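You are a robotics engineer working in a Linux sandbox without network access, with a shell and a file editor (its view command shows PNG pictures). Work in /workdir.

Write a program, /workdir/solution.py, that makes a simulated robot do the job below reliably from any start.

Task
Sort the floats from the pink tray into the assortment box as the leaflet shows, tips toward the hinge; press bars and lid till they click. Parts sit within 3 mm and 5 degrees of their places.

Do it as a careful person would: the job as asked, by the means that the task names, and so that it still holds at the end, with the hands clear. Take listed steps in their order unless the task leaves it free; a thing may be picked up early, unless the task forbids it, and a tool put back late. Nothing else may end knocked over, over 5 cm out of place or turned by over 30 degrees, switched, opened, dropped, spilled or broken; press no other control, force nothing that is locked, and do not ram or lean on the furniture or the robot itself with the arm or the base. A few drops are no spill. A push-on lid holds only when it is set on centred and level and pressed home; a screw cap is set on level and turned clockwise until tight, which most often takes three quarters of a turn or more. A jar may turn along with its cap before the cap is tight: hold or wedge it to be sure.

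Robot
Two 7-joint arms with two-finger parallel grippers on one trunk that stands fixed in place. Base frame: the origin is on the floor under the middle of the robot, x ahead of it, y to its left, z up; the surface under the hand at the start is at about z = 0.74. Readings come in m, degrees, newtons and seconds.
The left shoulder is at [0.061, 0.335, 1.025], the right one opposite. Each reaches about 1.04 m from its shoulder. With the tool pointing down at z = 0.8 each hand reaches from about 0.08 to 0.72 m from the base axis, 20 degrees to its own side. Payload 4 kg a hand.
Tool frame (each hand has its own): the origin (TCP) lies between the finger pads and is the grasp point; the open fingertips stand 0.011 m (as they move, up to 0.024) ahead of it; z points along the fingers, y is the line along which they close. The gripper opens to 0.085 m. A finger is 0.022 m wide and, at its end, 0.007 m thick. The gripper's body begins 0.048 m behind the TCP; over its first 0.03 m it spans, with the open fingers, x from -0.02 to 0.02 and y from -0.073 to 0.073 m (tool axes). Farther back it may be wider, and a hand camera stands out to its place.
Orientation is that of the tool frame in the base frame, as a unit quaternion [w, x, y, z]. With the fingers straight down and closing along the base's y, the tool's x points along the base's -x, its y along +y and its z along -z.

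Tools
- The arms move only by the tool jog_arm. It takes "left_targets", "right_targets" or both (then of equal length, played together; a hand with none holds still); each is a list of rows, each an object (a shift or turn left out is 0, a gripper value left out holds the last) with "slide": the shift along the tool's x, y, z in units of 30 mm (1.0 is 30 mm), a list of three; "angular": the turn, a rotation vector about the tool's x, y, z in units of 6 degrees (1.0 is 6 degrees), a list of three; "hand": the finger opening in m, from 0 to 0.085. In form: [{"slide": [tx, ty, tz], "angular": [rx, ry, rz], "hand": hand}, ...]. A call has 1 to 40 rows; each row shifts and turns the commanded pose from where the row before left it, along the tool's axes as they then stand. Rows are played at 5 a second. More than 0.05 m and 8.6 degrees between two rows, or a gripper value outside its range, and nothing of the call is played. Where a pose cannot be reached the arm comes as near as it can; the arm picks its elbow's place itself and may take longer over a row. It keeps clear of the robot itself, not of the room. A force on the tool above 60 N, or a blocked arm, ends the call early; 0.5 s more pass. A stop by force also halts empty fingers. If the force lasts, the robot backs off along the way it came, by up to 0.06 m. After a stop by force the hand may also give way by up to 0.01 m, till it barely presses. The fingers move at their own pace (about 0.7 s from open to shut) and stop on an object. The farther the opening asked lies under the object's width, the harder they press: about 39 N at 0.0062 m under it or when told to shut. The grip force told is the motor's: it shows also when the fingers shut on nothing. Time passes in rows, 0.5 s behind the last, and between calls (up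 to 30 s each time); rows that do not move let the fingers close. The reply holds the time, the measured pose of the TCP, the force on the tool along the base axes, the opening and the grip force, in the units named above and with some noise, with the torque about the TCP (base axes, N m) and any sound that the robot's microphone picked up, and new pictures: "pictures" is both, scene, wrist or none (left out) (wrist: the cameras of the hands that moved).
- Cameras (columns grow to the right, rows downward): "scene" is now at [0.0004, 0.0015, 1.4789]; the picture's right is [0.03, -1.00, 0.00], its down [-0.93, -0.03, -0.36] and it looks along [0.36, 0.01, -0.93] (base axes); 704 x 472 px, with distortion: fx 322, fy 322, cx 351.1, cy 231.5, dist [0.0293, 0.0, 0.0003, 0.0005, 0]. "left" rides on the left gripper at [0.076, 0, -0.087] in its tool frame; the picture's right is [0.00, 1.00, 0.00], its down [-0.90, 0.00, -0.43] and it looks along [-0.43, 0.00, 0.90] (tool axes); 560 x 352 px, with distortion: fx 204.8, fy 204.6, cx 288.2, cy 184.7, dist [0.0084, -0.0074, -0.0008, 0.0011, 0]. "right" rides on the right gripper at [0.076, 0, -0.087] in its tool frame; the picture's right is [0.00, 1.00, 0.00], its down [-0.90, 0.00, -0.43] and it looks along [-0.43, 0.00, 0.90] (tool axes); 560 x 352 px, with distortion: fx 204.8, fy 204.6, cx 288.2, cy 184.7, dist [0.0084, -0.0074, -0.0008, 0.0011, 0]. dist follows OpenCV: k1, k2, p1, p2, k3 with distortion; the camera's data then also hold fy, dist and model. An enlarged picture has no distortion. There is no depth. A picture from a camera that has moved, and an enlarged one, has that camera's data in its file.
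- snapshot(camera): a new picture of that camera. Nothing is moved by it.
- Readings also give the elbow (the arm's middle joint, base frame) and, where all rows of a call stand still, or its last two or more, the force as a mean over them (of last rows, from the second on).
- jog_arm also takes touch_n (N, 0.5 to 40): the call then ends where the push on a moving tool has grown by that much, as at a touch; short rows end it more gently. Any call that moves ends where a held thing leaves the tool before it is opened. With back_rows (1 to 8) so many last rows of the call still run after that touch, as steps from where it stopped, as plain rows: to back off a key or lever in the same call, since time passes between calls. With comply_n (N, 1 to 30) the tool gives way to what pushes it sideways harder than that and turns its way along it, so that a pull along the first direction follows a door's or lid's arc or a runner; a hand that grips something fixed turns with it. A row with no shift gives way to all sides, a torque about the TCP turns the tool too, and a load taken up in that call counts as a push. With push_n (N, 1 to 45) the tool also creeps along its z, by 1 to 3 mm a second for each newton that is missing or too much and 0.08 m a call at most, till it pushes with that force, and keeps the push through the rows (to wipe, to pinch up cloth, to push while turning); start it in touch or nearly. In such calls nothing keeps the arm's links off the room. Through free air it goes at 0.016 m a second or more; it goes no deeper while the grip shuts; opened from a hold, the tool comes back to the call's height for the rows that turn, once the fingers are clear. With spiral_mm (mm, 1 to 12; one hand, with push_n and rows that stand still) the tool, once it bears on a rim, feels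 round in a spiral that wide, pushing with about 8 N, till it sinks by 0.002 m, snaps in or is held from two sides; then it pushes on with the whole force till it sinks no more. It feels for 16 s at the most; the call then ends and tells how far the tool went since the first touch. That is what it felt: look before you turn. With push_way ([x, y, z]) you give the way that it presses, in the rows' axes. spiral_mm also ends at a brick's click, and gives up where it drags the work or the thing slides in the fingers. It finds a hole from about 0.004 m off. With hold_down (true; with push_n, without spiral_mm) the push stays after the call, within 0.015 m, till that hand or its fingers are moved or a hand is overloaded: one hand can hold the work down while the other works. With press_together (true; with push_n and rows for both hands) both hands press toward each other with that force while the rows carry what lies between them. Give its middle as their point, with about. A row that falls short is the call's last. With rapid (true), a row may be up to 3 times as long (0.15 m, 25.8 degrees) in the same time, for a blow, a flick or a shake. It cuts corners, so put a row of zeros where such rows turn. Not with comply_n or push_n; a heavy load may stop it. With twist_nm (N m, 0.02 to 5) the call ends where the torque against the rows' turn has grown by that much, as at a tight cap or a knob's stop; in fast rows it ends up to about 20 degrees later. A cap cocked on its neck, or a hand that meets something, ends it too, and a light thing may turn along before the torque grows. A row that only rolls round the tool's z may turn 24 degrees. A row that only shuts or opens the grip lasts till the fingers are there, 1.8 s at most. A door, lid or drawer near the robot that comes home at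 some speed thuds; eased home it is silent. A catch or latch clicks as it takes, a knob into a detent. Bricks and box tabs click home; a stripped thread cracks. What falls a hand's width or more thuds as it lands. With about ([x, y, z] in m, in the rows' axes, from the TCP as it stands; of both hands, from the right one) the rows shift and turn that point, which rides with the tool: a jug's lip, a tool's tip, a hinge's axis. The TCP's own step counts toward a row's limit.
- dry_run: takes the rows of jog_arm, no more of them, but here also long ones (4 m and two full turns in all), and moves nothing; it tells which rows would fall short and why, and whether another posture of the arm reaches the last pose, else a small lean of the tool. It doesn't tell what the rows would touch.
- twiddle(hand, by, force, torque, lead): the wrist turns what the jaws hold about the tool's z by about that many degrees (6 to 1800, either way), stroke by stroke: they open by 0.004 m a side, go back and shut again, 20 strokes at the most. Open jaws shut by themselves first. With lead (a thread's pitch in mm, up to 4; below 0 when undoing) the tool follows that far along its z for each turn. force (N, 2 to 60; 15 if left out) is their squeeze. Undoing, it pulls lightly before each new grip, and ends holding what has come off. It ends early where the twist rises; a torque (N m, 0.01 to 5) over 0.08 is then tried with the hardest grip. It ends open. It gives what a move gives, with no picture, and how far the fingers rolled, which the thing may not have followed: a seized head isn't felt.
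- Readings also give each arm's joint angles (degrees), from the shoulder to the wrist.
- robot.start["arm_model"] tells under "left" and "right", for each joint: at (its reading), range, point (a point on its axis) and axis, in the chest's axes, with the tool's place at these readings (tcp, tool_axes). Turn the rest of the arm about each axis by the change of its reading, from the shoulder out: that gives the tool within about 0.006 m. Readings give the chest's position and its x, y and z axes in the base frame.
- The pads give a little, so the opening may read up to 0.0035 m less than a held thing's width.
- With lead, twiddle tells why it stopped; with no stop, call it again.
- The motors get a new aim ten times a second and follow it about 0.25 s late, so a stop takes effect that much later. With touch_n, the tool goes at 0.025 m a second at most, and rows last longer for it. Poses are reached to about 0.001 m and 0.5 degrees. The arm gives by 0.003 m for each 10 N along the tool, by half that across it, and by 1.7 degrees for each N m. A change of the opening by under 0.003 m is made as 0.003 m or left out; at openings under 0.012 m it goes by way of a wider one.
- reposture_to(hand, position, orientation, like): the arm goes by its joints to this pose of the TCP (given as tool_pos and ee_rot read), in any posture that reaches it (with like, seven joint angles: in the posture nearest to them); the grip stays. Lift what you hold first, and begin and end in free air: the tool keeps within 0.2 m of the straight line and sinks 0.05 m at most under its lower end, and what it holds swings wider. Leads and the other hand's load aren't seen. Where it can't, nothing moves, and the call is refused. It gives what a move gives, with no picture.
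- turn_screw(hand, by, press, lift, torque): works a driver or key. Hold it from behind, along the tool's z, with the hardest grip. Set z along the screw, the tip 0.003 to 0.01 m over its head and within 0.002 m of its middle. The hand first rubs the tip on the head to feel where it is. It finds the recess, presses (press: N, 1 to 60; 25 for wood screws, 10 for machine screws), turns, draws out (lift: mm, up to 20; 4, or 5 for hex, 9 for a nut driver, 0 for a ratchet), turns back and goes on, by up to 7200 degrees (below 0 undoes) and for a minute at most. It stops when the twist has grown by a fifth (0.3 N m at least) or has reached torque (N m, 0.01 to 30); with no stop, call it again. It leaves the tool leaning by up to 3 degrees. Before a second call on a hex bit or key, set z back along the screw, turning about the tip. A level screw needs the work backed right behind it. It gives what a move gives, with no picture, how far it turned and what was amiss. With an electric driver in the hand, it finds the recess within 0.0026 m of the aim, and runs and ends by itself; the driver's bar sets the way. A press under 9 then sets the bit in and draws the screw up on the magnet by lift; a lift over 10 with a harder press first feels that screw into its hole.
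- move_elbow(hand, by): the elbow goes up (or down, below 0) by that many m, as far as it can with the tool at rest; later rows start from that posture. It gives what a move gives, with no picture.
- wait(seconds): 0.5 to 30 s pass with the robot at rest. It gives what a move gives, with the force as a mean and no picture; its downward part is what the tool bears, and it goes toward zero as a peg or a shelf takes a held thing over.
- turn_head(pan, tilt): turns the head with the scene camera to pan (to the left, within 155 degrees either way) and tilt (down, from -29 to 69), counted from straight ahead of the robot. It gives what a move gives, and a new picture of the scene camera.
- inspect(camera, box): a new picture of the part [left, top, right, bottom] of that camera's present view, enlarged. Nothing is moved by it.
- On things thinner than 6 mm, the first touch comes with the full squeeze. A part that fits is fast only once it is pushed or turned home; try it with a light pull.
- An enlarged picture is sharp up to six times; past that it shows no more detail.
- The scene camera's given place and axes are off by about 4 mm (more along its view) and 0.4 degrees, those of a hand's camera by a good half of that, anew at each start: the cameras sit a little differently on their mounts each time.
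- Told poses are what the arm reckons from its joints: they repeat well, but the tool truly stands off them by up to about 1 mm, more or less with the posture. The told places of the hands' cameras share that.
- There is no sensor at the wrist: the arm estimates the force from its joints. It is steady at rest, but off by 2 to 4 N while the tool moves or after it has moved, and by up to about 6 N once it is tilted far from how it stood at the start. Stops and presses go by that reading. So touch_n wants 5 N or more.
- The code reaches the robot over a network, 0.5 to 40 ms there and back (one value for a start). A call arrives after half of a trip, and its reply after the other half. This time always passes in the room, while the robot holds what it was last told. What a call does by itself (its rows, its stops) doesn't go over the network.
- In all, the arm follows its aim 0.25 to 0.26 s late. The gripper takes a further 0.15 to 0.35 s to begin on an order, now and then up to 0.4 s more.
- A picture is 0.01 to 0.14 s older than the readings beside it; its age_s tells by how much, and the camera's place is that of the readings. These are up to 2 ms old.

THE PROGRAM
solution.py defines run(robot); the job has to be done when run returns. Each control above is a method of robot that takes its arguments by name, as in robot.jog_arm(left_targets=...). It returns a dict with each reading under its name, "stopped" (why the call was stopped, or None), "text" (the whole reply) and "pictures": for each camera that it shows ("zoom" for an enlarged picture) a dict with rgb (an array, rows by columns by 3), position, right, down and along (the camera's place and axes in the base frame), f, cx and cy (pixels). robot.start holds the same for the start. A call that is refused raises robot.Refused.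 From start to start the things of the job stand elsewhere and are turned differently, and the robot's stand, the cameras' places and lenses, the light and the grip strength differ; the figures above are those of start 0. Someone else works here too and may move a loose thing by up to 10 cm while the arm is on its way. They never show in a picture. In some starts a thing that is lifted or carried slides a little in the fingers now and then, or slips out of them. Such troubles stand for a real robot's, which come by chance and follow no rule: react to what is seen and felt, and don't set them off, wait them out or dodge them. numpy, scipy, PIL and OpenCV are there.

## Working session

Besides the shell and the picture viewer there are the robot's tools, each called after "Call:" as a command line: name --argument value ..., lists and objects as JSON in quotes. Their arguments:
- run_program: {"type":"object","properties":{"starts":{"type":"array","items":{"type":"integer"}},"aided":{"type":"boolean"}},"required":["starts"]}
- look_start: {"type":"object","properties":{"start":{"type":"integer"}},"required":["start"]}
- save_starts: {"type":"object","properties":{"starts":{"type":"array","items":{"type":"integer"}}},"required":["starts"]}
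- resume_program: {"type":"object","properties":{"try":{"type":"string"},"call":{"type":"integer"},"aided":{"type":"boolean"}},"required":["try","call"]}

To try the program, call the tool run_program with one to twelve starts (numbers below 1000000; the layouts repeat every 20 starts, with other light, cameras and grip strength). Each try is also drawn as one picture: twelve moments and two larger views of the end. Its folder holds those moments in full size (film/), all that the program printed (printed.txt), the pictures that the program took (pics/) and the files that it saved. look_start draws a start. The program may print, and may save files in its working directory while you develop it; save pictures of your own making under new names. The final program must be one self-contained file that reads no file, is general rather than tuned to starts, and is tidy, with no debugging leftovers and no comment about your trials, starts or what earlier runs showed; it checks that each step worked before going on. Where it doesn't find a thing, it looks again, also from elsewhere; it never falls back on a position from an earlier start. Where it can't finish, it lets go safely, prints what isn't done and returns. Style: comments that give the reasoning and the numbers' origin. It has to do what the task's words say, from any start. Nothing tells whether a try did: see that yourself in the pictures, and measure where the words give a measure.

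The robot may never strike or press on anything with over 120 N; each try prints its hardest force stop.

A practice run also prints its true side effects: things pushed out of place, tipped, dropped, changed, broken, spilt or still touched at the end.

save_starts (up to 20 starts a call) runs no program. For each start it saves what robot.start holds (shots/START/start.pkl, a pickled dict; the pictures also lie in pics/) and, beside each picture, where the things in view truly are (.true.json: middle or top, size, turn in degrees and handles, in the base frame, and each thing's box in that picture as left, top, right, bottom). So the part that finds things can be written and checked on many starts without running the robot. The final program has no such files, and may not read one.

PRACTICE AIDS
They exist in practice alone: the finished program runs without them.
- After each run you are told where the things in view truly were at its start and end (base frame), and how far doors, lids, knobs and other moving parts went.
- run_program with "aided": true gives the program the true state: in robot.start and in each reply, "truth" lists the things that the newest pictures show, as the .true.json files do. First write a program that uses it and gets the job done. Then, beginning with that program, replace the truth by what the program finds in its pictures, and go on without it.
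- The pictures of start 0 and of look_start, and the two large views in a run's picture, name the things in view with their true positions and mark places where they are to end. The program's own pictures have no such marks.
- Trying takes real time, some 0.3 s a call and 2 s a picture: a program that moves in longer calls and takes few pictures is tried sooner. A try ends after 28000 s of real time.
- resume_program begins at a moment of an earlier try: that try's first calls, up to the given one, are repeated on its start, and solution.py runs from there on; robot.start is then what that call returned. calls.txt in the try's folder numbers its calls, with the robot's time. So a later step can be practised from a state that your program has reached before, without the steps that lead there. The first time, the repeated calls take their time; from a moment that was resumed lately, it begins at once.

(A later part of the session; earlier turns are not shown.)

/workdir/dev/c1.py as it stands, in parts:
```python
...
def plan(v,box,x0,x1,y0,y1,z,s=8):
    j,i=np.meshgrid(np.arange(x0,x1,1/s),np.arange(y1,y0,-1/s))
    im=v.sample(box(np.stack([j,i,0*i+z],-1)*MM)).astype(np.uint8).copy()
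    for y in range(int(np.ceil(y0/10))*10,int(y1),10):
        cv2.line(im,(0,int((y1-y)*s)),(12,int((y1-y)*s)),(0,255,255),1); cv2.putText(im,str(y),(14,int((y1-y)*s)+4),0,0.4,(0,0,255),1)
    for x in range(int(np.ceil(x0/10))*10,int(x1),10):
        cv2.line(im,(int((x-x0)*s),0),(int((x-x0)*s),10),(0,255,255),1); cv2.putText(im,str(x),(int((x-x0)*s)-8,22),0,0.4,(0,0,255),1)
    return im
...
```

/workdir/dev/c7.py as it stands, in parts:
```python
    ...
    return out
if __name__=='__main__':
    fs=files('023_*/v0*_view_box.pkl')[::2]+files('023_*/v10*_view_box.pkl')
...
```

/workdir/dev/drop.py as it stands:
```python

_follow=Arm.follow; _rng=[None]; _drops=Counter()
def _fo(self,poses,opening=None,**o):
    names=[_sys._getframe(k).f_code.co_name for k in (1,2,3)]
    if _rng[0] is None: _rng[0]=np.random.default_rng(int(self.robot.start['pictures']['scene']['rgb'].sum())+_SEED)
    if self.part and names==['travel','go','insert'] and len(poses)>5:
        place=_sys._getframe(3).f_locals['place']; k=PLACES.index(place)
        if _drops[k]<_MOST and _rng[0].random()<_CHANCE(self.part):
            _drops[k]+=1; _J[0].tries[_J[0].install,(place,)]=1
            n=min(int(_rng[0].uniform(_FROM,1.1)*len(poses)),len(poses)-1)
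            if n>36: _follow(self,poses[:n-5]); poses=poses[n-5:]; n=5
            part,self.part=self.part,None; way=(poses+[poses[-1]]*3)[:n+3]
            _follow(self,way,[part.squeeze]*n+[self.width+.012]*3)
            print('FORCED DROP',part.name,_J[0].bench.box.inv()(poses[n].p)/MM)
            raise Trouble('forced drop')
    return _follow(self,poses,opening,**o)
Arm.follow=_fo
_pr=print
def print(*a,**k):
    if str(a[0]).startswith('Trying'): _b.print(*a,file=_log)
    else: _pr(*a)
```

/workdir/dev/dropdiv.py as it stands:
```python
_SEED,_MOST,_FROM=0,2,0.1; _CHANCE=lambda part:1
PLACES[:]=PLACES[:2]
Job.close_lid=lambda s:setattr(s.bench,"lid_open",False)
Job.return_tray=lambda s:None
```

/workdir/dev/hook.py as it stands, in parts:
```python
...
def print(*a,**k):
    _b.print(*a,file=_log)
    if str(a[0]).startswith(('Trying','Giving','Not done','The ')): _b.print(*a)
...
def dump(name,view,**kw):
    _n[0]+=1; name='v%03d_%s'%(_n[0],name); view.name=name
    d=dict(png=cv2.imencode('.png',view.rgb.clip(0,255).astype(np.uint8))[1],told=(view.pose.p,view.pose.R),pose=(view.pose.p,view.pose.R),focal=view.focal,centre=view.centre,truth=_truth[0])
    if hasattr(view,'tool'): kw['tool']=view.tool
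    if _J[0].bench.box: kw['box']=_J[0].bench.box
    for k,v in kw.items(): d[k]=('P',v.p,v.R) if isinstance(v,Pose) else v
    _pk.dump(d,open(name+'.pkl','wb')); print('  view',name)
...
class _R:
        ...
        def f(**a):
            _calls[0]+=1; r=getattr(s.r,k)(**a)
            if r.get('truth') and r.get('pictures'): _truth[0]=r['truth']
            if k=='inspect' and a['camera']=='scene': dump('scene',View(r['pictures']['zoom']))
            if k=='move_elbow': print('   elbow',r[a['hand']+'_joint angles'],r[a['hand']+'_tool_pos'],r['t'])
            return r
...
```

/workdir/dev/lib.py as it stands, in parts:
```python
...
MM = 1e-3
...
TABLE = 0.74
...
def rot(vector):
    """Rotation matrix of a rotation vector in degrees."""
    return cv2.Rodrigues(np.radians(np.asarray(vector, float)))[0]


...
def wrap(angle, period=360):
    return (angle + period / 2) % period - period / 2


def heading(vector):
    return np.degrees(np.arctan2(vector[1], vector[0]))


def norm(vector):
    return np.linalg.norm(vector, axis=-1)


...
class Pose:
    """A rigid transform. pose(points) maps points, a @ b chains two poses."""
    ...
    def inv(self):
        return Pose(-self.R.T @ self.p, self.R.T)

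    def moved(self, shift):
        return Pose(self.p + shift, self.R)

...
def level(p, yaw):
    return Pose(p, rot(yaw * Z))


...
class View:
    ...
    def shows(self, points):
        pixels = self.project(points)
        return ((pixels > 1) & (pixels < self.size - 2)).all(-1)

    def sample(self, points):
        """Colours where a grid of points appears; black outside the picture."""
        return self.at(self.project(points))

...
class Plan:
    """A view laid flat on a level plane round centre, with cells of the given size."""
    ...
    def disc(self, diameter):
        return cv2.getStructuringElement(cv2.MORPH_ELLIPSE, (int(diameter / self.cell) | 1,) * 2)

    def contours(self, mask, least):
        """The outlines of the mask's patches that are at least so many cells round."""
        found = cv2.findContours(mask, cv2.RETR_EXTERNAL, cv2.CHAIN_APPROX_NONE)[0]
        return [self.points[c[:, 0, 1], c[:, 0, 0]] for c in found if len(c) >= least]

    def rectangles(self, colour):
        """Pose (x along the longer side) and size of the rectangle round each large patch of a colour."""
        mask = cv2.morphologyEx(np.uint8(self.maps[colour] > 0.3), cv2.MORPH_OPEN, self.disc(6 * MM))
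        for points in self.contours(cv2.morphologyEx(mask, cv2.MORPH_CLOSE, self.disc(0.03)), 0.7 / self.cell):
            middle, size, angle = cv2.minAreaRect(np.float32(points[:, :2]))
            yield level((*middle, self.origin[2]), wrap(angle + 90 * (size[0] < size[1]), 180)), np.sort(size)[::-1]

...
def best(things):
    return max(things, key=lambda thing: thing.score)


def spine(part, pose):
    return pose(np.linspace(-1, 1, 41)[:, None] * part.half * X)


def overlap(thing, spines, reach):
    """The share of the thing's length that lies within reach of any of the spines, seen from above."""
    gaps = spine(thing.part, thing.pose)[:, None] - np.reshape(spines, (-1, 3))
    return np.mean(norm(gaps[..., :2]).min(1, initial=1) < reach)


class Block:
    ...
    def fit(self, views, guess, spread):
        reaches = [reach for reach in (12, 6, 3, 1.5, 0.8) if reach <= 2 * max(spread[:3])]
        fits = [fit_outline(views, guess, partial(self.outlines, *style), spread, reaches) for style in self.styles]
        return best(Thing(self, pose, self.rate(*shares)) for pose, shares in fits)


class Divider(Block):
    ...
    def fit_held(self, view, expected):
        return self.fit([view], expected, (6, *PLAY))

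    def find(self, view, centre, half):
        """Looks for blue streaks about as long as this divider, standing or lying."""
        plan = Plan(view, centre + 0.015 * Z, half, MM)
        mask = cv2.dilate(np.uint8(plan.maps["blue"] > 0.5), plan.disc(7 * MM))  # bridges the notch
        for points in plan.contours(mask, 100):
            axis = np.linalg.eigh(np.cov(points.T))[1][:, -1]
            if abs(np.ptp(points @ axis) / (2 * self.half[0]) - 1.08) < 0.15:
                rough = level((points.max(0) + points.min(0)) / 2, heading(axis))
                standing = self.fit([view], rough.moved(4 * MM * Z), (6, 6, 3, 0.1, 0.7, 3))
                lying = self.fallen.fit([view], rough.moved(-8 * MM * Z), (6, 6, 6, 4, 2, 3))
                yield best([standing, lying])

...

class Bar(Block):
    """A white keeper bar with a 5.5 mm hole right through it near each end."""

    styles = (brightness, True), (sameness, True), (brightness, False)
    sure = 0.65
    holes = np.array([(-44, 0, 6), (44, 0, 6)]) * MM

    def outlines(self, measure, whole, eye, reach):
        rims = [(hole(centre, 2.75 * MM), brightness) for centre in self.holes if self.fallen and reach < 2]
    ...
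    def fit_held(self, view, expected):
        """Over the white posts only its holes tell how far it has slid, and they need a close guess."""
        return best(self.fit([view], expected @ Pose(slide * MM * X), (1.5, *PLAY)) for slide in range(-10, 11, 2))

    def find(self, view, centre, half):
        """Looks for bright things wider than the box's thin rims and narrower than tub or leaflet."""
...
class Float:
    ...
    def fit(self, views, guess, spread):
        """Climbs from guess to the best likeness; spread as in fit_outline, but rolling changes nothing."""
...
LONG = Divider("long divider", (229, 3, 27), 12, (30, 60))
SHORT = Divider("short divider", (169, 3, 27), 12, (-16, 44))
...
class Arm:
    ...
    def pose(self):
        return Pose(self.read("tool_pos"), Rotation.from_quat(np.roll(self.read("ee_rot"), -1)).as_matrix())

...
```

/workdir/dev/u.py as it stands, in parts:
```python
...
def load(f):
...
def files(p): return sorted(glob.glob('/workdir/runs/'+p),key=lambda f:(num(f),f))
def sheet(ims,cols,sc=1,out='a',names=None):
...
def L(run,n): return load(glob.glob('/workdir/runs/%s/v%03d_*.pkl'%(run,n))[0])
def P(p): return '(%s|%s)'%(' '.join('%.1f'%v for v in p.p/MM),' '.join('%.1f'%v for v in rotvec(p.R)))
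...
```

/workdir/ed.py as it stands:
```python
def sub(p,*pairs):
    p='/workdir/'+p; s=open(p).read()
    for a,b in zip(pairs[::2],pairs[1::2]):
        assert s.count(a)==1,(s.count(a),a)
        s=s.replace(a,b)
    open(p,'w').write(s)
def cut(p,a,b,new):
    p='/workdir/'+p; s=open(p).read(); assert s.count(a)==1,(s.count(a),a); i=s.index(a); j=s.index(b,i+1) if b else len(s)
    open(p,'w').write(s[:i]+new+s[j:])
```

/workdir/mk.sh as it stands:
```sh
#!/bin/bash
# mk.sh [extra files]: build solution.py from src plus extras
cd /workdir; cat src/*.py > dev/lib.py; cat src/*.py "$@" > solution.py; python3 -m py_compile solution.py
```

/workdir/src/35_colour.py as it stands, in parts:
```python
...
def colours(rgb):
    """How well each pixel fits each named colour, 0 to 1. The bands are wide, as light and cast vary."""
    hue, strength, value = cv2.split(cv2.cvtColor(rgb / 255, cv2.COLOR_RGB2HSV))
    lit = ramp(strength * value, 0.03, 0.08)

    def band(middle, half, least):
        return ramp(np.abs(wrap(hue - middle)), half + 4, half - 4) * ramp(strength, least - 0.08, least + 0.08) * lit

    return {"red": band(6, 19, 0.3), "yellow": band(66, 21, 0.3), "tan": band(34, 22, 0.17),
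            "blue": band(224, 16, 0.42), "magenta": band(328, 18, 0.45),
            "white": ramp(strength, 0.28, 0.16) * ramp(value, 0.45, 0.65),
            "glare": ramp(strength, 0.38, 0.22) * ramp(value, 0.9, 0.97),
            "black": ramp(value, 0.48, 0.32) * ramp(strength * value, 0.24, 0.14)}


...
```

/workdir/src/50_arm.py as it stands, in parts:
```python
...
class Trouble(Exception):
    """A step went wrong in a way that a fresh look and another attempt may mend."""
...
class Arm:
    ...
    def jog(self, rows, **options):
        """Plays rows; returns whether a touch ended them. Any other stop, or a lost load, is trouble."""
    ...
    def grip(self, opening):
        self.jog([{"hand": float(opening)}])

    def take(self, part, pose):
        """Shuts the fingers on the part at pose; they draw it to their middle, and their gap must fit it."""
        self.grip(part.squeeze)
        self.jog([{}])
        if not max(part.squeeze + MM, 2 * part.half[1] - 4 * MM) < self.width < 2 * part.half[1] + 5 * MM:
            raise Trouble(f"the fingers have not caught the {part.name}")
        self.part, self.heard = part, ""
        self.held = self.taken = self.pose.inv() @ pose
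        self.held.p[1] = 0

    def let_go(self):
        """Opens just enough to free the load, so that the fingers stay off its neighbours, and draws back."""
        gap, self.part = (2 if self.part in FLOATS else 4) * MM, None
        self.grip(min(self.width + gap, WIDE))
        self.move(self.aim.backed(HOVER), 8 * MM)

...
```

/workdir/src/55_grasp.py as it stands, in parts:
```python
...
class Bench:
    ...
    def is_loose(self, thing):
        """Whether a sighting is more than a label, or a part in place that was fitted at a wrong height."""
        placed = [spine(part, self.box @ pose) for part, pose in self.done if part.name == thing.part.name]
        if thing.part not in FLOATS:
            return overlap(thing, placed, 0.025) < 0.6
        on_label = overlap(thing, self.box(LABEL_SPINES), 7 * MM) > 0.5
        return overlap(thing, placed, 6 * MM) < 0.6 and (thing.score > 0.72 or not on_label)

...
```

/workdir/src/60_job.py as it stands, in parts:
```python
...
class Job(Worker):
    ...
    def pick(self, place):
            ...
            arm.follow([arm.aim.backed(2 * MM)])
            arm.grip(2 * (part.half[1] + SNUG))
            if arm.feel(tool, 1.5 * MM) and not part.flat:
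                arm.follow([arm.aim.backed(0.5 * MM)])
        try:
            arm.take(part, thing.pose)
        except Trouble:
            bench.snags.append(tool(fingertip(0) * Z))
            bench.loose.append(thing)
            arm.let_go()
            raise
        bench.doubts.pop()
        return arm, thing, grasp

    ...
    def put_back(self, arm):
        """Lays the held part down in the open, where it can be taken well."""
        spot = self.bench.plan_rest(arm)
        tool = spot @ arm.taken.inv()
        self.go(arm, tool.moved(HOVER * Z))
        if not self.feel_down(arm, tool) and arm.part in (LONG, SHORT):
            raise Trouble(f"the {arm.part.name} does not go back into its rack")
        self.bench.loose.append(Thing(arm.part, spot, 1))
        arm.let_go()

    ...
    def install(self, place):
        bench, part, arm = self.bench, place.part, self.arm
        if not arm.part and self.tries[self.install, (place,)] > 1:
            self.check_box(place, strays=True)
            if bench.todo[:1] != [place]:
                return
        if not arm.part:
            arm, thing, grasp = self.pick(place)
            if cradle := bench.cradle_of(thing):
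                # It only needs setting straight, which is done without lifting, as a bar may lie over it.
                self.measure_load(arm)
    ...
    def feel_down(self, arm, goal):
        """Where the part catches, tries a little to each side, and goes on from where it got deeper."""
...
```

```bash
cd /workdir && cp -r src old/src_1330 && cp dev/lib.py dev/libold.py && cat > e.py <<'EOF'
from ed import *
sub('src/35_colour.py','''    def rectangles(self, colour):''','''    def streaks(self, mask, width):
        """Pose and length of the straight bands up to that width; a patch may be two that cross."""
        def fullest(across):
            order = np.sort(across)
            first = order[np.argmax(np.searchsorted(order, order + width) - np.arange(len(order)))]
            return (across >= first) & (across < first + width)

        count, labels = cv2.connectedComponents(mask)
        for label in range(1, count):
            patch = rest = self.points[labels == label]
            for _ in range(2):
                if len(rest) * self.cell ** 2 > 0.5 * width ** 2:
                    band = max((fullest(rest @ rot(yaw * Z)[:, 1]) for yaw in range(0, 180, 3)), key=np.sum)
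                    axes = level(rest[band].mean(0), heading(np.linalg.eigh(np.cov(rest[band].T))[1][:, -1]))
                    x, y, _ = axes.inv()(patch).T
                    x, rest = np.r_[0, x[np.abs(y) < width / 6]], rest[~band]
                    yield axes @ Pose((x.min() + x.max()) / 2 * X), np.ptp(x)

    def rectangles(self, colour):''')
cut('src/40_parts.py','''        for points in plan.contours(mask, 100):''','''class Bar(Block):''','''        for rough, length in plan.streaks(mask, 0.036):
            if abs(length / (2 * self.half[0]) - 1.1) < 0.17:
                # It may rest on the table or on the box's rim, anywhere along the line of sight.
                ray = (view.pose.p - rough.p) / (view.pose.p - rough.p)[2]
                yield best([self.fit([view], rough.moved(rise * MM * ray), (6, 6, 3, 0.1, 0.7, 3)) for rise in (4, 18)]
                           + [self.fallen.fit([view], rough.moved(rise * MM * ray), (6, 6, 6, 4, 2, 3))
                              for rise in (-8, 14)])

    def top_side(self, view, pose):
        """Which way along y a fallen divider's top lies: the long one's notch is there, the short one's opposite.

        The notch shows as a break in the face's colour.
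        """
        rows = [view.sample(pose([[(x * MM, side * y * MM, 0) for x in range(-7, 8)] for y in range(5, 11)])).mean(0)
                for side in (1, -1)]
        left, right = (norm(row - np.median(row, 0)).max() for row in rows)
        return 1 if (left > right) == (self.name == LONG.name) else -1


''')
EOF
cat ed.py; python3 e.py && ./mk.sh && grep -n "contours" src/*.py && sed -n 60,92p src/40_parts.py
cat > dev/dv.py <<'EOF'
from u import *
import libold, lib
from multiprocessing import Pool
def one(f):
    v=load(f); out=[]
    if not v.truth: return out
    for q in v.truth:
        if 'divider' not in q['name']: continue
        c=np.array(q['centre'])
        if c[2]>.80 or c[2]<.7: continue
        k='LONG' if 'long' in q['name'] else 'SHORT'
        tp=level(c,q['yaw'])
        if not v.shows(spine(getattr(lib,k),tp)).all(): continue
        r=[]
        for m in (libold,lib):
            t0=time.time()
            th=[t for t in getattr(m,k).find(v,np.array([c[0],c[1],TABLE]),(.17,.17)) if t.score>.5]
            th=min(th,key=lambda t:norm(t.pose.p-c)) if th else None
            r.append(th and (bool(th.part.fallen),th.score,tp.inv()(th.pose.p)/MM,wrap(th.pose.yaw-q['yaw'],180),time.time()-t0))
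        out.append((f[14:-4],k,c[2],r))
    return out
if __name__=='__main__':
    fs=[f for p in sys.argv[1:] for f in files(p)]
    with Pool(8) as p: R=sum(p.map(one,fs),[])
    pickle.dump(R,open('dv.pkl','wb')); print(len(fs),len(R))
EOF
nproc; cd dev; time OMP_NUM_THREADS=1 python3 dv.py '02[78]_*/v*_peer.pkl' '026_*/v0[01]*_peer.pkl' '026_*/v00[35]_scene.pkl' '028_*/v*_view_box.pkl'
```

```text
def sub(p,*pairs):
    p='/workdir/'+p; s=open(p).read()
    for a,b in zip(pairs[::2],pairs[1::2]):
        assert s.count(a)==1,(s.count(a),a)
        s=s.replace(a,b)
    open(p,'w').write(s)
def cut(p,a,b,new):
    p='/workdir/'+p; s=open(p).read(); assert s.count(a)==1,(s.count(a),a); i=s.index(a); j=s.index(b,i+1) if b else len(s)
    open(p,'w').write(s[:i]+new+s[j:])
src/35_colour.py:37:    def contours(self, mask, least):
src/35_colour.py:63:        for points in self.contours(cv2.morphologyEx(mask, cv2.MORPH_CLOSE, self.disc(0.03)), 0.7 / self.cell):
src/45_box.py:85:    return [points + z * Z for points in plan.contours(mask, 20) for z in np.linspace(0, 0.1, 9)]
        return best(Thing(self, pose, self.rate(*shares)) for pose, shares in fits)


class Divider(Block):
    """A blue strip, notched in the middle to cross the other one."""

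    styles = (blueness, True), (bright_blueness, False)

    def rate(self, sides, ends):
        return (3 * sides + ends) / 4

    def fit_held(self, view, expected):
        return self.fit([view], expected, (6, *PLAY))

    def find(self, view, centre, half):
        """Looks for blue streaks about as long as this divider, standing or lying."""
        plan = Plan(view, centre + 0.015 * Z, half, MM)
        mask = cv2.dilate(np.uint8(plan.maps["blue"] > 0.5), plan.disc(7 * MM))  # bridges the notch
        for rough, length in plan.streaks(mask, 0.036):
            if abs(length / (2 * self.half[0]) - 1.1) < 0.17:
                # It may rest on the table or on the box's rim, anywhere along the line of sight.
                ray = (view.pose.p - rough.p) / (view.pose.p - rough.p)[2]
                yield best([self.fit([view], rough.moved(rise * MM * ray), (6, 6, 3, 0.1, 0.7, 3)) for rise in (4, 18)]
                           + [self.fallen.fit([view], rough.moved(rise * MM * ray), (6, 6, 6, 4, 2, 3))
                              for rise in (-8, 14)])

    def top_side(self, view, pose):
        """Which way along y a fallen divider's top lies: the long one's notch is there, the short one's opposite.

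        The notch shows as a break in the face's colour.
        """
        rows = [view.sample(pose([[(x * MM, side * y * MM, 0) for x in range(-7, 8)] for y in range(5, 11)])).mean(0)
                for side in (1, -1)]
2
544 386
real	0m51.977s
user	1m37.553s
sys	0m3.641s
```

```bash
cd /workdir/dev && cat > dv2.py <<'EOF'
import pickle,numpy as np,collections,sys
R=pickle.load(open('dv.pkl','rb')); C=collections.Counter()
def cls(r,scene):
    if r is None: return 'none'
    e=np.abs(r[2]); return 'ok' if (e[:2].max()<(20 if scene else 3) and e[2]<(25 if scene else 4) and abs(r[3])<3) else 'bad'
f=lambda r: r and '%s %.2f %s %.0f'%('up' if r[0] else 'fl',r[1],r[2].round(0).astype(int),r[3])
n=0
for name,k,z,(a,b) in R:
    kind=name.split('_',2)[-1]; s=kind=='scene'; C[kind,cls(a,s),cls(b,s)]+=1
    if kind=='peer' and cls(b,s)!='ok' and n<40: n+=1; print(name[:-5],k,z,f(a),'|',f(b))
for k in sorted(C): print(k,C[k])
EOF
python3 dv2.py
```

```text
027_start0/v029 SHORT 0.761 None | None
027_start0/v035 SHORT 0.761 None | None
027_start0/v036 SHORT 0.761 None | None
027_start0/v037 SHORT 0.761 None | None
027_start0/v044 SHORT 0.761 None | None
027_start0/v053 SHORT 0.761 None | None
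027_start0/v054 SHORT 0.761 None | None
027_start0/v061 SHORT 0.761 None | None
027_start0/v063 SHORT 0.761 None | None
027_start0/v070 SHORT 0.761 None | None
027_start0/v071 SHORT 0.761 None | None
027_start0/v078 SHORT 0.761 None | None
027_start0/v084 SHORT 0.761 None | None
028_start0/v020 LONG 0.772 up 0.94 [-9 -2 -3] 3 | up 0.97 [-8 -1 -1] 3
028_start0/v039 SHORT 0.75 None | None
027_start2/v040 LONG 0.765 None | None
028_start2/v015 SHORT 0.761 None | up 0.57 [36  0  0] 0
027_start8/v012 LONG 0.772 None | None
028_start8/v041 LONG 0.756 None | None
028_start8/v041 SHORT 0.772 None | None
028_start8/v071 LONG 0.756 None | None
028_start8/v071 SHORT 0.772 None | None
028_start8/v086 LONG 0.756 None | None
028_start8/v086 SHORT 0.772 None | None
028_start8/v101 LONG 0.756 None | None
028_start8/v101 SHORT 0.772 None | None
028_start8/v116 LONG 0.756 None | None
028_start8/v116 SHORT 0.772 None | None
028_start8/v131 LONG 0.756 None | None
028_start8/v131 SHORT 0.772 None | None
028_start8/v146 LONG 0.756 None | None
028_start8/v146 SHORT 0.772 None | None
028_start8/v161 LONG 0.756 None | None
028_start8/v161 SHORT 0.772 None | None
028_start8/v176 LONG 0.756 None | None
028_start8/v176 SHORT 0.772 None | None
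028_start8/v191 LONG 0.756 None | None
028_start8/v191 SHORT 0.772 None | None
027_start11/v016 SHORT 0.761 None | None
027_start11/v044 LONG 0.758 fl 0.98 [1 0 0] -1 | fl 0.98 [2 1 5] -0
('peer', 'bad', 'bad') 10
('peer', 'bad', 'ok') 12
('peer', 'none', 'bad') 3
('peer', 'none', 'none') 49
('peer', 'none', 'ok') 17
('peer', 'ok', 'bad') 3
('peer', 'ok', 'none') 1
('peer', 'ok', 'ok') 161
('scene', 'ok', 'ok') 44
('view_box', 'bad', 'bad') 3
('view_box', 'none', 'bad') 2
('view_box', 'none', 'none') 2
('view_box', 'none', 'ok') 2
('view_box', 'ok', 'ok') 77
```

```bash
cd /workdir/dev && sed -i "s/cls(b,s)!='ok' and n<40/(cls(b,s)=='bad' or a and not b) and n<40/" dv2.py && python3 dv2.py | grep -v "^('"; cat > t.py <<'EOF'
from u import *
n=[('028_start0',20),('028_start0',39),('027_start2',40),('027_start8',12),('027_start0',29),('028_start8',41)]
sheet([L(*a).rgb for a in n],3,.7,'a',n)
EOF
python3 t.py
```

```text
028_start0/v020 LONG 0.772 up 0.94 [-9 -2 -3] 3 | up 0.97 [-8 -1 -1] 3
028_start2/v015 SHORT 0.761 None | up 0.57 [36  0  0] 0
027_start11/v044 LONG 0.758 fl 0.98 [1 0 0] -1 | fl 0.98 [2 1 5] -0
027_start11/v052 LONG 0.758 fl 0.98 [0 0 3] -0 | fl 1.00 [1 2 8] 0
027_start11/v063 LONG 0.75 up 0.62 [ 1 -7  0] 1 | up 0.62 [ 1 -8  0] 1
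027_start11/v068 LONG 0.741 fl 0.67 [2 1 2] -1 | fl 0.59 [ 0 -5  1] -3
027_start11/v071 LONG 0.741 fl 0.73 [1 0 1] -0 | None
027_start11/v071 SHORT 0.761 None | up 0.66 [-73  89  26] 3
028_start11/v019 SHORT 0.761 up 0.66 [27 -1  0] -0 | fl 0.68 [ 32 -17 -19] -0
028_start11/v058 SHORT 0.761 up 0.89 [-1  3 -4] -0 | up 0.89 [-1  3 -4] -0
028_start11/v072 SHORT 0.761 up 0.90 [-5  3 -5] -0 | up 0.90 [-4  3 -5] -0
028_start11/v112 SHORT 0.761 up 0.85 [-4  2 -4] -0 | up 0.86 [-4  2 -4] -0
028_start11/v153 SHORT 0.761 up 0.95 [-4  2 -4] -0 | up 0.95 [-4  2 -4] -0
028_start11/v154 SHORT 0.761 up 0.92 [ 0  3 -3] -0 | up 0.92 [ 0  3 -3] -0
027_start17/v015 LONG 0.778 up 0.64 [ 7  3 -5] 4 | up 0.70 [10  1  1] 4
028_start17/v015 LONG 0.778 up 0.61 [ 7  3 -5] 4 | up 0.72 [10  0  1] 4
028_start17/v067 SHORT 0.771 None | fl 0.90 [  2  -2 -10] -2
```

View /workdir/pics/a.png

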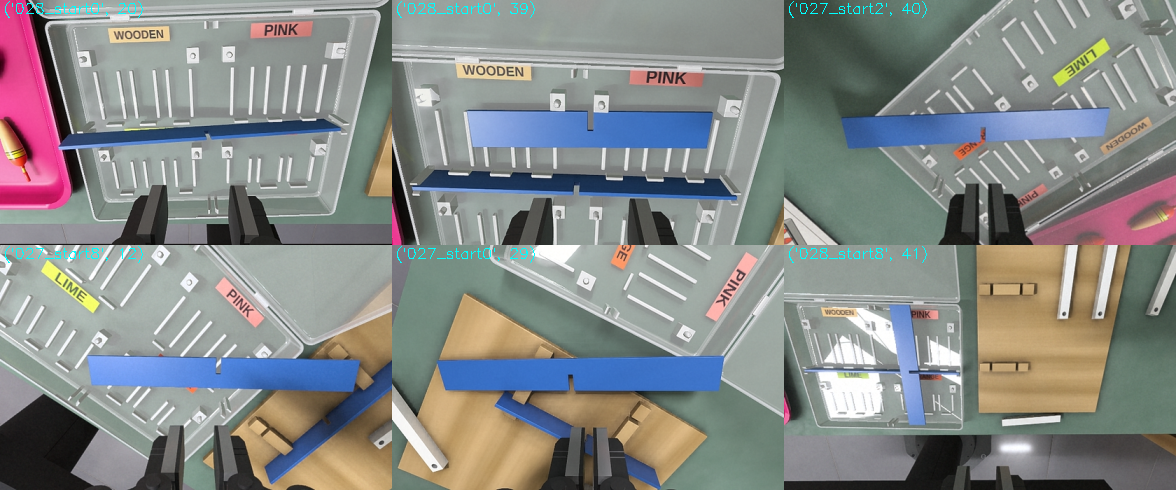

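```bash
cd /workdir/dev && cat > t.py <<'EOF'
from u import *
ims=[]
for r,n,k in [('028_start0',39,SHORT),('027_start2',40,LONG),('027_start8',12,LONG),('028_start8',41,SHORT),('027_start11',71,LONG),('028_start17',67,SHORT)]:
    v=L(r,n); q=[q for q in v.truth if k.name in q['name']][0]; c=np.array([*q['centre'][:2],TABLE])
    plan=Plan(v,c+.015*Z,(.17,.17),MM); mask=cv2.dilate(np.uint8(plan.maps["blue"] > 0.5), plan.disc(7 * MM))
    print(r,n,q['centre'],q['yaw'],[(P(p),round(l/2/k.half[0],2)) for p,l in plan.streaks(mask,.036)],[(P(t.pose),round(t.score,2)) for t in k.find(v,c,(.17,.17))])
    ims+=[plan.rgb,mask*255]
sheet(ims,6,.6)
EOF
python3 t.py
```

```text
028_start0 39 [0.418, 0.087, 0.75] 93.0 [('(374.4 95.1 755.0|0.0 0.0 91.5)', np.float64(1.49)), ('(420.2 75.7 755.0|0.0 0.0 93.7)', np.float64(0.87))] []
027_start2 40 [0.516, 0.097, 0.765] 150.0 [('(569.0 74.9 755.0|0.0 0.0 153.2)', np.float64(0.63))] []
027_start8 12 [0.443, -0.111, 0.772] -50.0 [('(453.6 -134.4 755.0|0.0 0.0 128.4)', np.float64(1.27)), ('(464.0 -242.8 755.0|0.0 0.0 179.4)', np.float64(0.74))] []
028_start8 41 [0.418, -0.072, 0.772] 0.0 [('(353.8 -71.3 755.0|0.0 0.0 166.1)', np.float64(0.33)), ('(480.4 -69.5 755.0|-0.0 -0.0 -163.5)', np.float64(0.36))] []
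027_start11 71 [0.297, -0.063, 0.741] 4.0 [('(297.0 -62.6 755.0|-0.0 -0.0 -178.1)', np.float64(0.98)), ('(396.5 -145.1 755.0|-0.0 -0.0 -179.7)', np.float64(0.61))] [('(299.7 -67.3 742.6|4.8 -16.9 178.7)', np.float64(0.47))]
028_start17 67 [0.454, -0.029, 0.771] -1.0 [('(457.5 -32.7 755.0|0.0 0.0 175.9)', np.float64(1.04)), ('(453.5 13.5 755.0|0.0 0.0 92.7)', np.float64(1.07))] [('(455.7 -31.1 760.7|-8.7 7.2 176.5)', np.float64(0.9)), ('(454.2 18.8 772.8|0.0 -0.0 93.0)', np.float64(0.81))]
```

View /workdir/pics/a.png

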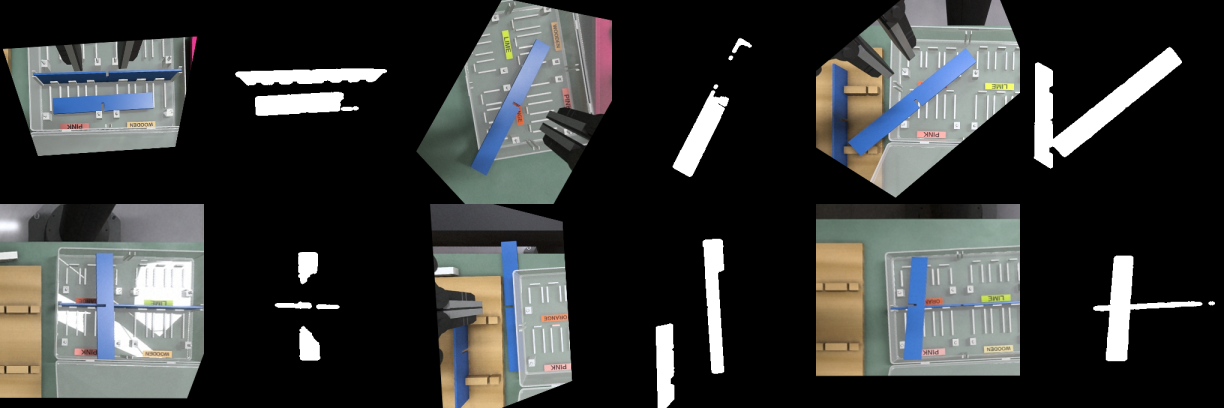

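```bash
cd /workdir && sed -i 's/"blue": band(224, 16, 0.42)/"blue": band(224, 16, 0.28)/' src/35_colour.py && grep -n '"blue"' src/*.py | cut -c1-120 && ./mk.sh && cd dev && OMP_NUM_THREADS=1 python3 dv.py '02[78]_*/v*_peer.pkl' '02[3456]_*/v0[01]*_peer.pkl' '02[3456]_*/v00[35]_scene.pkl' '028_*/v*_view_box.pkl' && python3 dv2.py
```

```text
src/35_colour.py:18:            "blue": band(224, 16, 0.28), "magenta": band(328, 18, 0.45),
src/40_parts.py:77:        mask = cv2.dilate(np.uint8(plan.maps["blue"] > 0.5), plan.disc(7 * MM))  # bridges the notch
673 522
027_start0/v044 LONG 0.755 fl 1.00 [ 0 -1  3] 1 | fl 1.00 [ 0 -1  4] 1
027_start0/v061 LONG 0.756 fl 1.00 [-1 -1  2] 0 | fl 1.00 [-1 -2  6] 1
027_start0/v070 LONG 0.756 fl 1.00 [-1 -2  2] 1 | fl 1.00 [-1 -3  6] 1
028_start0/v020 LONG 0.772 up 0.94 [-9 -2 -3] 3 | up 0.98 [-8 -1 -1] 3
028_start2/v015 SHORT 0.761 None | up 0.57 [36  1  1] 0
028_start8/v041 LONG 0.756 None | up 0.75 [ 7  0 -7] -0
027_start11/v044 LONG 0.758 fl 0.98 [1 0 0] -1 | fl 0.98 [1 1 4] 0
027_start11/v063 LONG 0.75 up 0.62 [ 1 -7  0] 1 | up 0.62 [ 1 -8  0] 1
027_start11/v068 LONG 0.741 fl 0.67 [2 1 2] -1 | fl 0.59 [ 0 -5  1] -3
027_start11/v071 LONG 0.741 fl 0.73 [1 0 1] -0 | None
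027_start11/v071 SHORT 0.761 None | up 0.63 [-73  89  26] 3
028_start11/v019 SHORT 0.761 up 0.66 [27 -1  0] -0 | fl 0.68 [ 32 -17 -19] -0
028_start11/v058 SHORT 0.761 up 0.89 [-1  3 -4] -0 | up 0.89 [-1  3 -4] -0
028_start11/v072 SHORT 0.761 up 0.90 [-5  3 -5] -0 | up 0.89 [-4  3 -5] -0
028_start11/v133 SHORT 0.761 up 0.95 [0 0 0] -0 | up 0.88 [-4  3 -4] -0
028_start11/v153 SHORT 0.761 up 0.95 [-4  2 -4] -0 | up 0.95 [-4  2 -4] -0
028_start11/v154 SHORT 0.761 up 0.92 [ 0  3 -3] -0 | up 0.90 [ 0  3 -3] -0
027_start17/v015 LONG 0.778 up 0.64 [ 7  3 -5] 4 | up 0.70 [10  1  1] 4
028_start17/v015 LONG 0.778 up 0.61 [ 7  3 -5] 4 | up 0.72 [10  0  1] 4
028_start17/v067 SHORT 0.771 None | fl 0.81 [  2  -2 -11] -2
('peer', 'bad', 'bad') 9
('peer', 'bad', 'ok') 13
('peer', 'none', 'bad') 4
('peer', 'none', 'none') 23
('peer', 'none', 'ok') 42
('peer', 'ok', 'bad') 6
('peer', 'ok', 'none') 1
('peer', 'ok', 'ok') 214
('scene', 'ok', 'bad') 1
('scene', 'ok', 'ok') 123
('view_box', 'bad', 'bad') 3
('view_box', 'none', 'bad') 2
('view_box', 'none', 'ok') 4
('view_box', 'ok', 'ok') 77
```

```bash
cd /workdir/dev && cat > t.py <<'EOF'
from u import *
ims=[];names=[]
for f in files('02[78]_*/v*_measure_load.pkl'):
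    v=load(f)
    if v.width<.02: continue
    part=(LONG if 'long' in v.part else SHORT).fallen
    pose=part.fit_held(v,v.tool@v.held).pose
    rows = [v.sample(pose([[(x * MM, side * y * MM, 0) for x in range(-7, 8)] for y in range(5, 11)])).mean(0) for side in (1, -1)]
    l,r=(norm(row - np.median(row, 0)).max() for row in rows)
    ims.append(v.sample(pose([[(x*MM/3,-y*MM/3,0) for y in range(-60,60)] for x in range(-45,45)]))); names.append('%d %d'%(l,r))
sheet(ims,8,1,'a',names)
EOF
python3 t.py
```

```text
(no output)
```

View /workdir/pics/a.png

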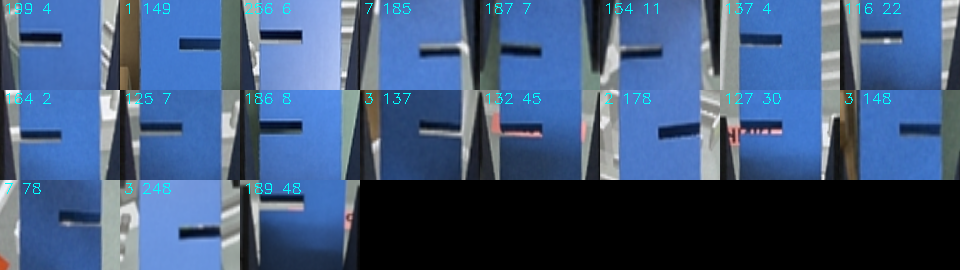

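```bash
cd /workdir && cat > e.py <<'EOF'
from ed import *
sub('src/50_arm.py','''        self.jog([{"hand": float(opening)}])

    def take''','''        with suppress(Trouble):  # a part that passes from one hand to the other is told as a stop
            self.jog([{"hand": float(opening)}])

    def take''',
'''            raise Trouble(f"the fingers have not caught the {part.name}")''','''            self.let_go()
            raise Trouble(f"the fingers have not caught the {part.name}")''')
sub('src/60_job.py','''            bench.loose.append(thing)
            arm.let_go()
            raise
''','''            bench.loose.append(thing)
            raise
''','''        if not self.feel_down(arm, tool) and arm.part in (LONG, SHORT):
            raise Trouble(f"the {arm.part.name} does not go back into its rack")
''','''        self.feel_down(arm, tool)
''','''        bench, part, arm = self.bench, place.part, self.arm
''','''        bench, part, arm = self.bench, place.part, self.left if self.left.part else self.right
''')
sub('src/55_grasp.py','''            return overlap(thing, placed, 0.025) < 0.6
''','''            others = [spine(part, self.box @ pose) for part, pose in self.done if type(part) is type(thing.part)]
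            return overlap(thing, placed, 0.025) < 0.6 and overlap(thing, others, 6 * MM) < 0.6
''')
EOF
python3 e.py; sed -i 's/^_SEED,_MOST,_FROM=0/_SEED,_MOST,_FROM=1/' dev/dropdiv.py; ./mk.sh dev/hook.py dev/drop.py dev/dropdiv.py; cat dev/nofloat.py
```

```text
PLACES[:]=PLACES[:3]+KEEPERS
```

Call:
run_program --starts '[11,0,2,8]' --aided true

```text
start 11: the program ran to its end; ended at 358 s after 185 calls; force stops 0; side effects: none; picture: runs/029_start11/film.png
truly, at the start (base frame, m): assortment box middle [0.326, 0.073, 0.757], turned -84.0 degrees; big wooden float middle [0.475, 0.281, 0.751], turned -8.0 degrees; big wooden float middle [0.477, 0.391, 0.751], turned 12.0 degrees; big wooden float middle [0.302, 0.284, 0.751], turned -170.0 degrees; big pink float middle [0.475, 0.336, 0.75], turned 169.0 degrees; big pink float middle [0.478, 0.446, 0.75], turned -8.0 degrees; big pink float middle [0.304, 0.339, 0.75], turned 6.0 degrees; big lime float middle [0.392, 0.447, 0.751], turned 176.0 degrees; big lime float middle [0.305, 0.394, 0.751], turned 177.0 degrees; big lime float middle [0.305, 0.449, 0.751], turned -17.0 degrees; big orange float middle [0.389, 0.392, 0.753], turned -4.0 degrees; big orange float middle [0.387, 0.283, 0.753], turned -14.0 degrees; big orange float middle [0.404, 0.336, 0.753], turned 40.0 degrees; long divider middle [0.372, -0.095, 0.761], turned 0.0 degrees; short divider middle [0.372, -0.135, 0.761], turned 0.0 degrees; keeper bar middle [0.309, -0.323, 0.746], turned 158.0 degrees
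truly, at the end (base frame, m): assortment box middle [0.331, 0.063, 0.757], turned -92.0 degrees; big wooden float middle [0.475, 0.281, 0.751], turned -8.0 degrees; big wooden float middle [0.477, 0.391, 0.751], turned 12.0 degrees; big wooden float middle [0.302, 0.284, 0.751], turned -170.0 degrees; big pink float middle [0.475, 0.336, 0.75], turned 169.0 degrees; big pink float middle [0.478, 0.446, 0.75], turned -8.0 degrees; big pink float middle [0.304, 0.339, 0.75], turned 6.0 degrees; big lime float middle [0.392, 0.447, 0.751], turned 176.0 degrees; big lime float middle [0.305, 0.394, 0.751], turned 177.0 degrees; big lime float middle [0.305, 0.449, 0.751], turned -17.0 degrees; big orange float middle [0.389, 0.392, 0.753], turned -4.0 degrees; big orange float middle [0.387, 0.283, 0.753], turned -14.0 degrees; big orange float middle [0.404, 0.336, 0.753], turned 40.0 degrees; long divider middle [0.332, 0.063, 0.756], turned -92.0 degrees; short divider middle [0.332, 0.064, 0.756], turned -2.0 degrees; keeper bar middle [0.309, -0.323, 0.746], turned 158.0 degrees
The box is filled and shut.

start 0: the program ran to its end; ended at 754 s after 423 calls; force stops 0; side effects: none; picture: runs/029_start0/film.png
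truly, at the start (base frame, m): assortment box middle [0.377, 0.094, 0.757], turned -88.0 degrees; big wooden float middle [0.523, 0.282, 0.751], turned -7.0 degrees; big wooden float middle [0.523, 0.393, 0.751], turned 13.0 degrees; big wooden float middle [0.351, 0.282, 0.751], turned -169.0 degrees; big pink float middle [0.523, 0.338, 0.75], turned 170.0 degrees; big pink float middle [0.523, 0.447, 0.75], turned -7.0 degrees; big pink float middle [0.351, 0.338, 0.75], turned 7.0 degrees; big lime float middle [0.438, 0.447, 0.751], turned 177.0 degrees; big lime float middle [0.352, 0.392, 0.751], turned 178.0 degrees; big lime float middle [0.35, 0.448, 0.751], turned -16.0 degrees; big orange float middle [0.435, 0.393, 0.753], turned -3.0 degrees; big orange float middle [0.435, 0.283, 0.753], turned -13.0 degrees; big orange float middle [0.435, 0.337, 0.753], turned 14.0 degrees; long divider middle [0.422, -0.095, 0.761], turned 0.0 degrees; short divider middle [0.422, -0.135, 0.761], turned 0.0 degrees; keeper bar middle [0.4, -0.334, 0.746], turned -176.0 degrees
truly, at the end (base frame, m): assortment box middle [0.376, 0.094, 0.757], turned -88.0 degrees; big wooden float middle [0.523, 0.282, 0.751], turned -7.0 degrees; big wooden float middle [0.523, 0.393, 0.751], turned 13.0 degrees; big wooden float middle [0.351, 0.282, 0.751], turned -169.0 degrees; big pink float middle [0.523, 0.338, 0.75], turned 170.0 degrees; big pink float middle [0.523, 0.447, 0.75], turned -7.0 degrees; big pink float middle [0.351, 0.338, 0.75], turned 7.0 degrees; big lime float middle [0.438, 0.447, 0.751], turned 177.0 degrees; big lime float middle [0.352, 0.392, 0.751], turned 178.0 degrees; big lime float middle [0.35, 0.448, 0.751], turned -16.0 degrees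; big orange float middle [0.435, 0.393, 0.753], turned -3.0 degrees; big orange float middle [0.435, 0.283, 0.753], turned -13.0 degrees; big orange float middle [0.435, 0.337, 0.753], turned 14.0 degrees; long divider middle [0.377, 0.094, 0.756], turned 92.0 degrees; short divider middle [0.376, 0.095, 0.756], turned 2.0 degrees; keeper bar middle [0.4, -0.334, 0.746], turned -176.0 degrees
The box is filled and shut.

start 2: the program ran to its end; ended at 685 s after 358 calls; force stops 0; side effects: none; picture: runs/029_start2/film.png
truly, at the start (base frame, m): assortment box middle [0.472, 0.11, 0.757], turned 9.0 degrees; big wooden float middle [0.573, 0.283, 0.751], turned -7.0 degrees; big wooden float middle [0.573, 0.393, 0.751], turned 13.0 degrees; big wooden float middle [0.4, 0.283, 0.751], turned -169.0 degrees; big pink float middle [0.573, 0.338, 0.75], turned 170.0 degrees; big pink float middle [0.573, 0.448, 0.75], turned -7.0 degrees; big pink float middle [0.401, 0.338, 0.75], turned 7.0 degrees; big lime float middle [0.487, 0.448, 0.751], turned 177.0 degrees; big lime float middle [0.402, 0.393, 0.751], turned 178.0 degrees; big lime float middle [0.4, 0.448, 0.751], turned -16.0 degrees; big orange float middle [0.485, 0.393, 0.753], turned -3.0 degrees; big orange float middle [0.485, 0.283, 0.753], turned -13.0 degrees; big orange float middle [0.485, 0.337, 0.753], turned 14.0 degrees; long divider middle [0.472, -0.095, 0.761], turned 0.0 degrees; short divider middle [0.472, -0.135, 0.761], turned 0.0 degrees; keeper bar middle [0.418, -0.394, 0.746], turned 83.0 degrees
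truly, at the end (base frame, m): assortment box middle [0.474, 0.113, 0.757], turned 7.0 degrees; big wooden float middle [0.573, 0.283, 0.751], turned -7.0 degrees; big wooden float middle [0.573, 0.393, 0.751], turned 13.0 degrees; big wooden float middle [0.4, 0.283, 0.751], turned -169.0 degrees; big pink float middle [0.573, 0.338, 0.75], turned 170.0 degrees; big pink float middle [0.573, 0.448, 0.75], turned -7.0 degrees; big pink float middle [0.401, 0.338, 0.75], turned 7.0 degrees; big lime float middle [0.487, 0.448, 0.751], turned 177.0 degrees; big lime float middle [0.402, 0.393, 0.751], turned 178.0 degrees; big lime float middle [0.4, 0.448, 0.751], turned -16.0 degrees; big orange float middle [0.485, 0.393, 0.753], turned -3.0 degrees; big orange float middle [0.485, 0.283, 0.753], turned -13.0 degrees; big orange float middle [0.485, 0.337, 0.753], turned 14.0 degrees; long divider middle [0.474, 0.113, 0.756], turned -173.0 degrees; short divider middle [0.474, 0.113, 0.756], turned -83.0 degrees; keeper bar middle [0.418, -0.394, 0.746], turned 83.0 degrees
The box is filled and shut.

start 8: the program ran to its end; ended at 326 s after 158 calls; force stops 0; side effects: none; picture: runs/029_start8/film.png
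truly, at the start (base frame, m): assortment box middle [0.419, -0.03, 0.757], turned -91.0 degrees; big wooden float middle [0.563, 0.177, 0.751], turned -10.0 degrees; big wooden float middle [0.569, 0.287, 0.751], turned 9.0 degrees; big wooden float middle [0.39, 0.187, 0.751], turned -172.0 degrees; big pink float middle [0.565, 0.232, 0.75], turned 167.0 degrees; big pink float middle [0.572, 0.342, 0.75], turned -10.0 degrees; big pink float middle [0.394, 0.242, 0.75], turned 4.0 degrees; big lime float middle [0.487, 0.347, 0.751], turned 174.0 degrees; big lime float middle [0.398, 0.297, 0.751], turned 174.0 degrees; big lime float middle [0.399, 0.352, 0.751], turned -19.0 degrees; big orange float middle [0.481, 0.292, 0.753], turned -6.0 degrees; big orange float middle [0.475, 0.183, 0.753], turned -16.0 degrees; big orange float middle [0.481, 0.246, 0.753], turned -136.0 degrees; long divider middle [0.472, -0.195, 0.761], turned 0.0 degrees; short divider middle [0.472, -0.235, 0.761], turned 0.0 degrees; keeper bar middle [0.348, -0.262, 0.754], turned -84.0 degrees
truly, at the end (base frame, m): assortment box middle [0.42, -0.03, 0.757], turned -92.0 degrees; big wooden float middle [0.563, 0.177, 0.751], turned -10.0 degrees; big wooden float middle [0.569, 0.287, 0.751], turned 9.0 degrees; big wooden float middle [0.39, 0.187, 0.751], turned -172.0 degrees; big pink float middle [0.565, 0.232, 0.75], turned 167.0 degrees; big pink float middle [0.572, 0.342, 0.75], turned -10.0 degrees; big pink float middle [0.394, 0.242, 0.75], turned 4.0 degrees; big lime float middle [0.487, 0.347, 0.751], turned 174.0 degrees; big lime float middle [0.398, 0.297, 0.751], turned 174.0 degrees; big lime float middle [0.399, 0.352, 0.751], turned -19.0 degrees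; big orange float middle [0.481, 0.292, 0.753], turned -6.0 degrees; big orange float middle [0.475, 0.183, 0.753], turned -16.0 degrees; big orange float middle [0.481, 0.246, 0.753], turned -136.0 degrees; long divider middle [0.42, -0.03, 0.756], turned 88.0 degrees; short divider middle [0.42, -0.03, 0.756], turned -2.0 degrees; keeper bar middle [0.348, -0.262, 0.754], turned -84.0 degrees
The box is filled and shut.
```

```bash
cd /workdir && grep -c FORCED runs/029_*/log.txt; grep -h "^Trying" runs/029_*/log.txt | sort | uniq -c; echo '_SEED,_MOST,_FROM=0,1,0.2; _CHANCE=lambda part:0.75 if part is BAR else 0.25 if part in FLOATS else 0' > dev/dropfull.py; ./mk.sh dev/hook.py dev/drop.py dev/dropfull.py
```

```text
runs/029_start0/log.txt:4
runs/029_start11/log.txt:3
runs/029_start2/log.txt:4
runs/029_start8/log.txt:3
     14 Trying again: forced drop.
      2 Trying again: the fingers have not caught the short divider.
      1 Trying again: the long divider has slipped from the fingers.
      2 Trying again: the short divider does not go down into its place.
      1 Trying again: the short divider has slipped from the fingers.
      1 Trying again: there was no room to take the long divider.
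```

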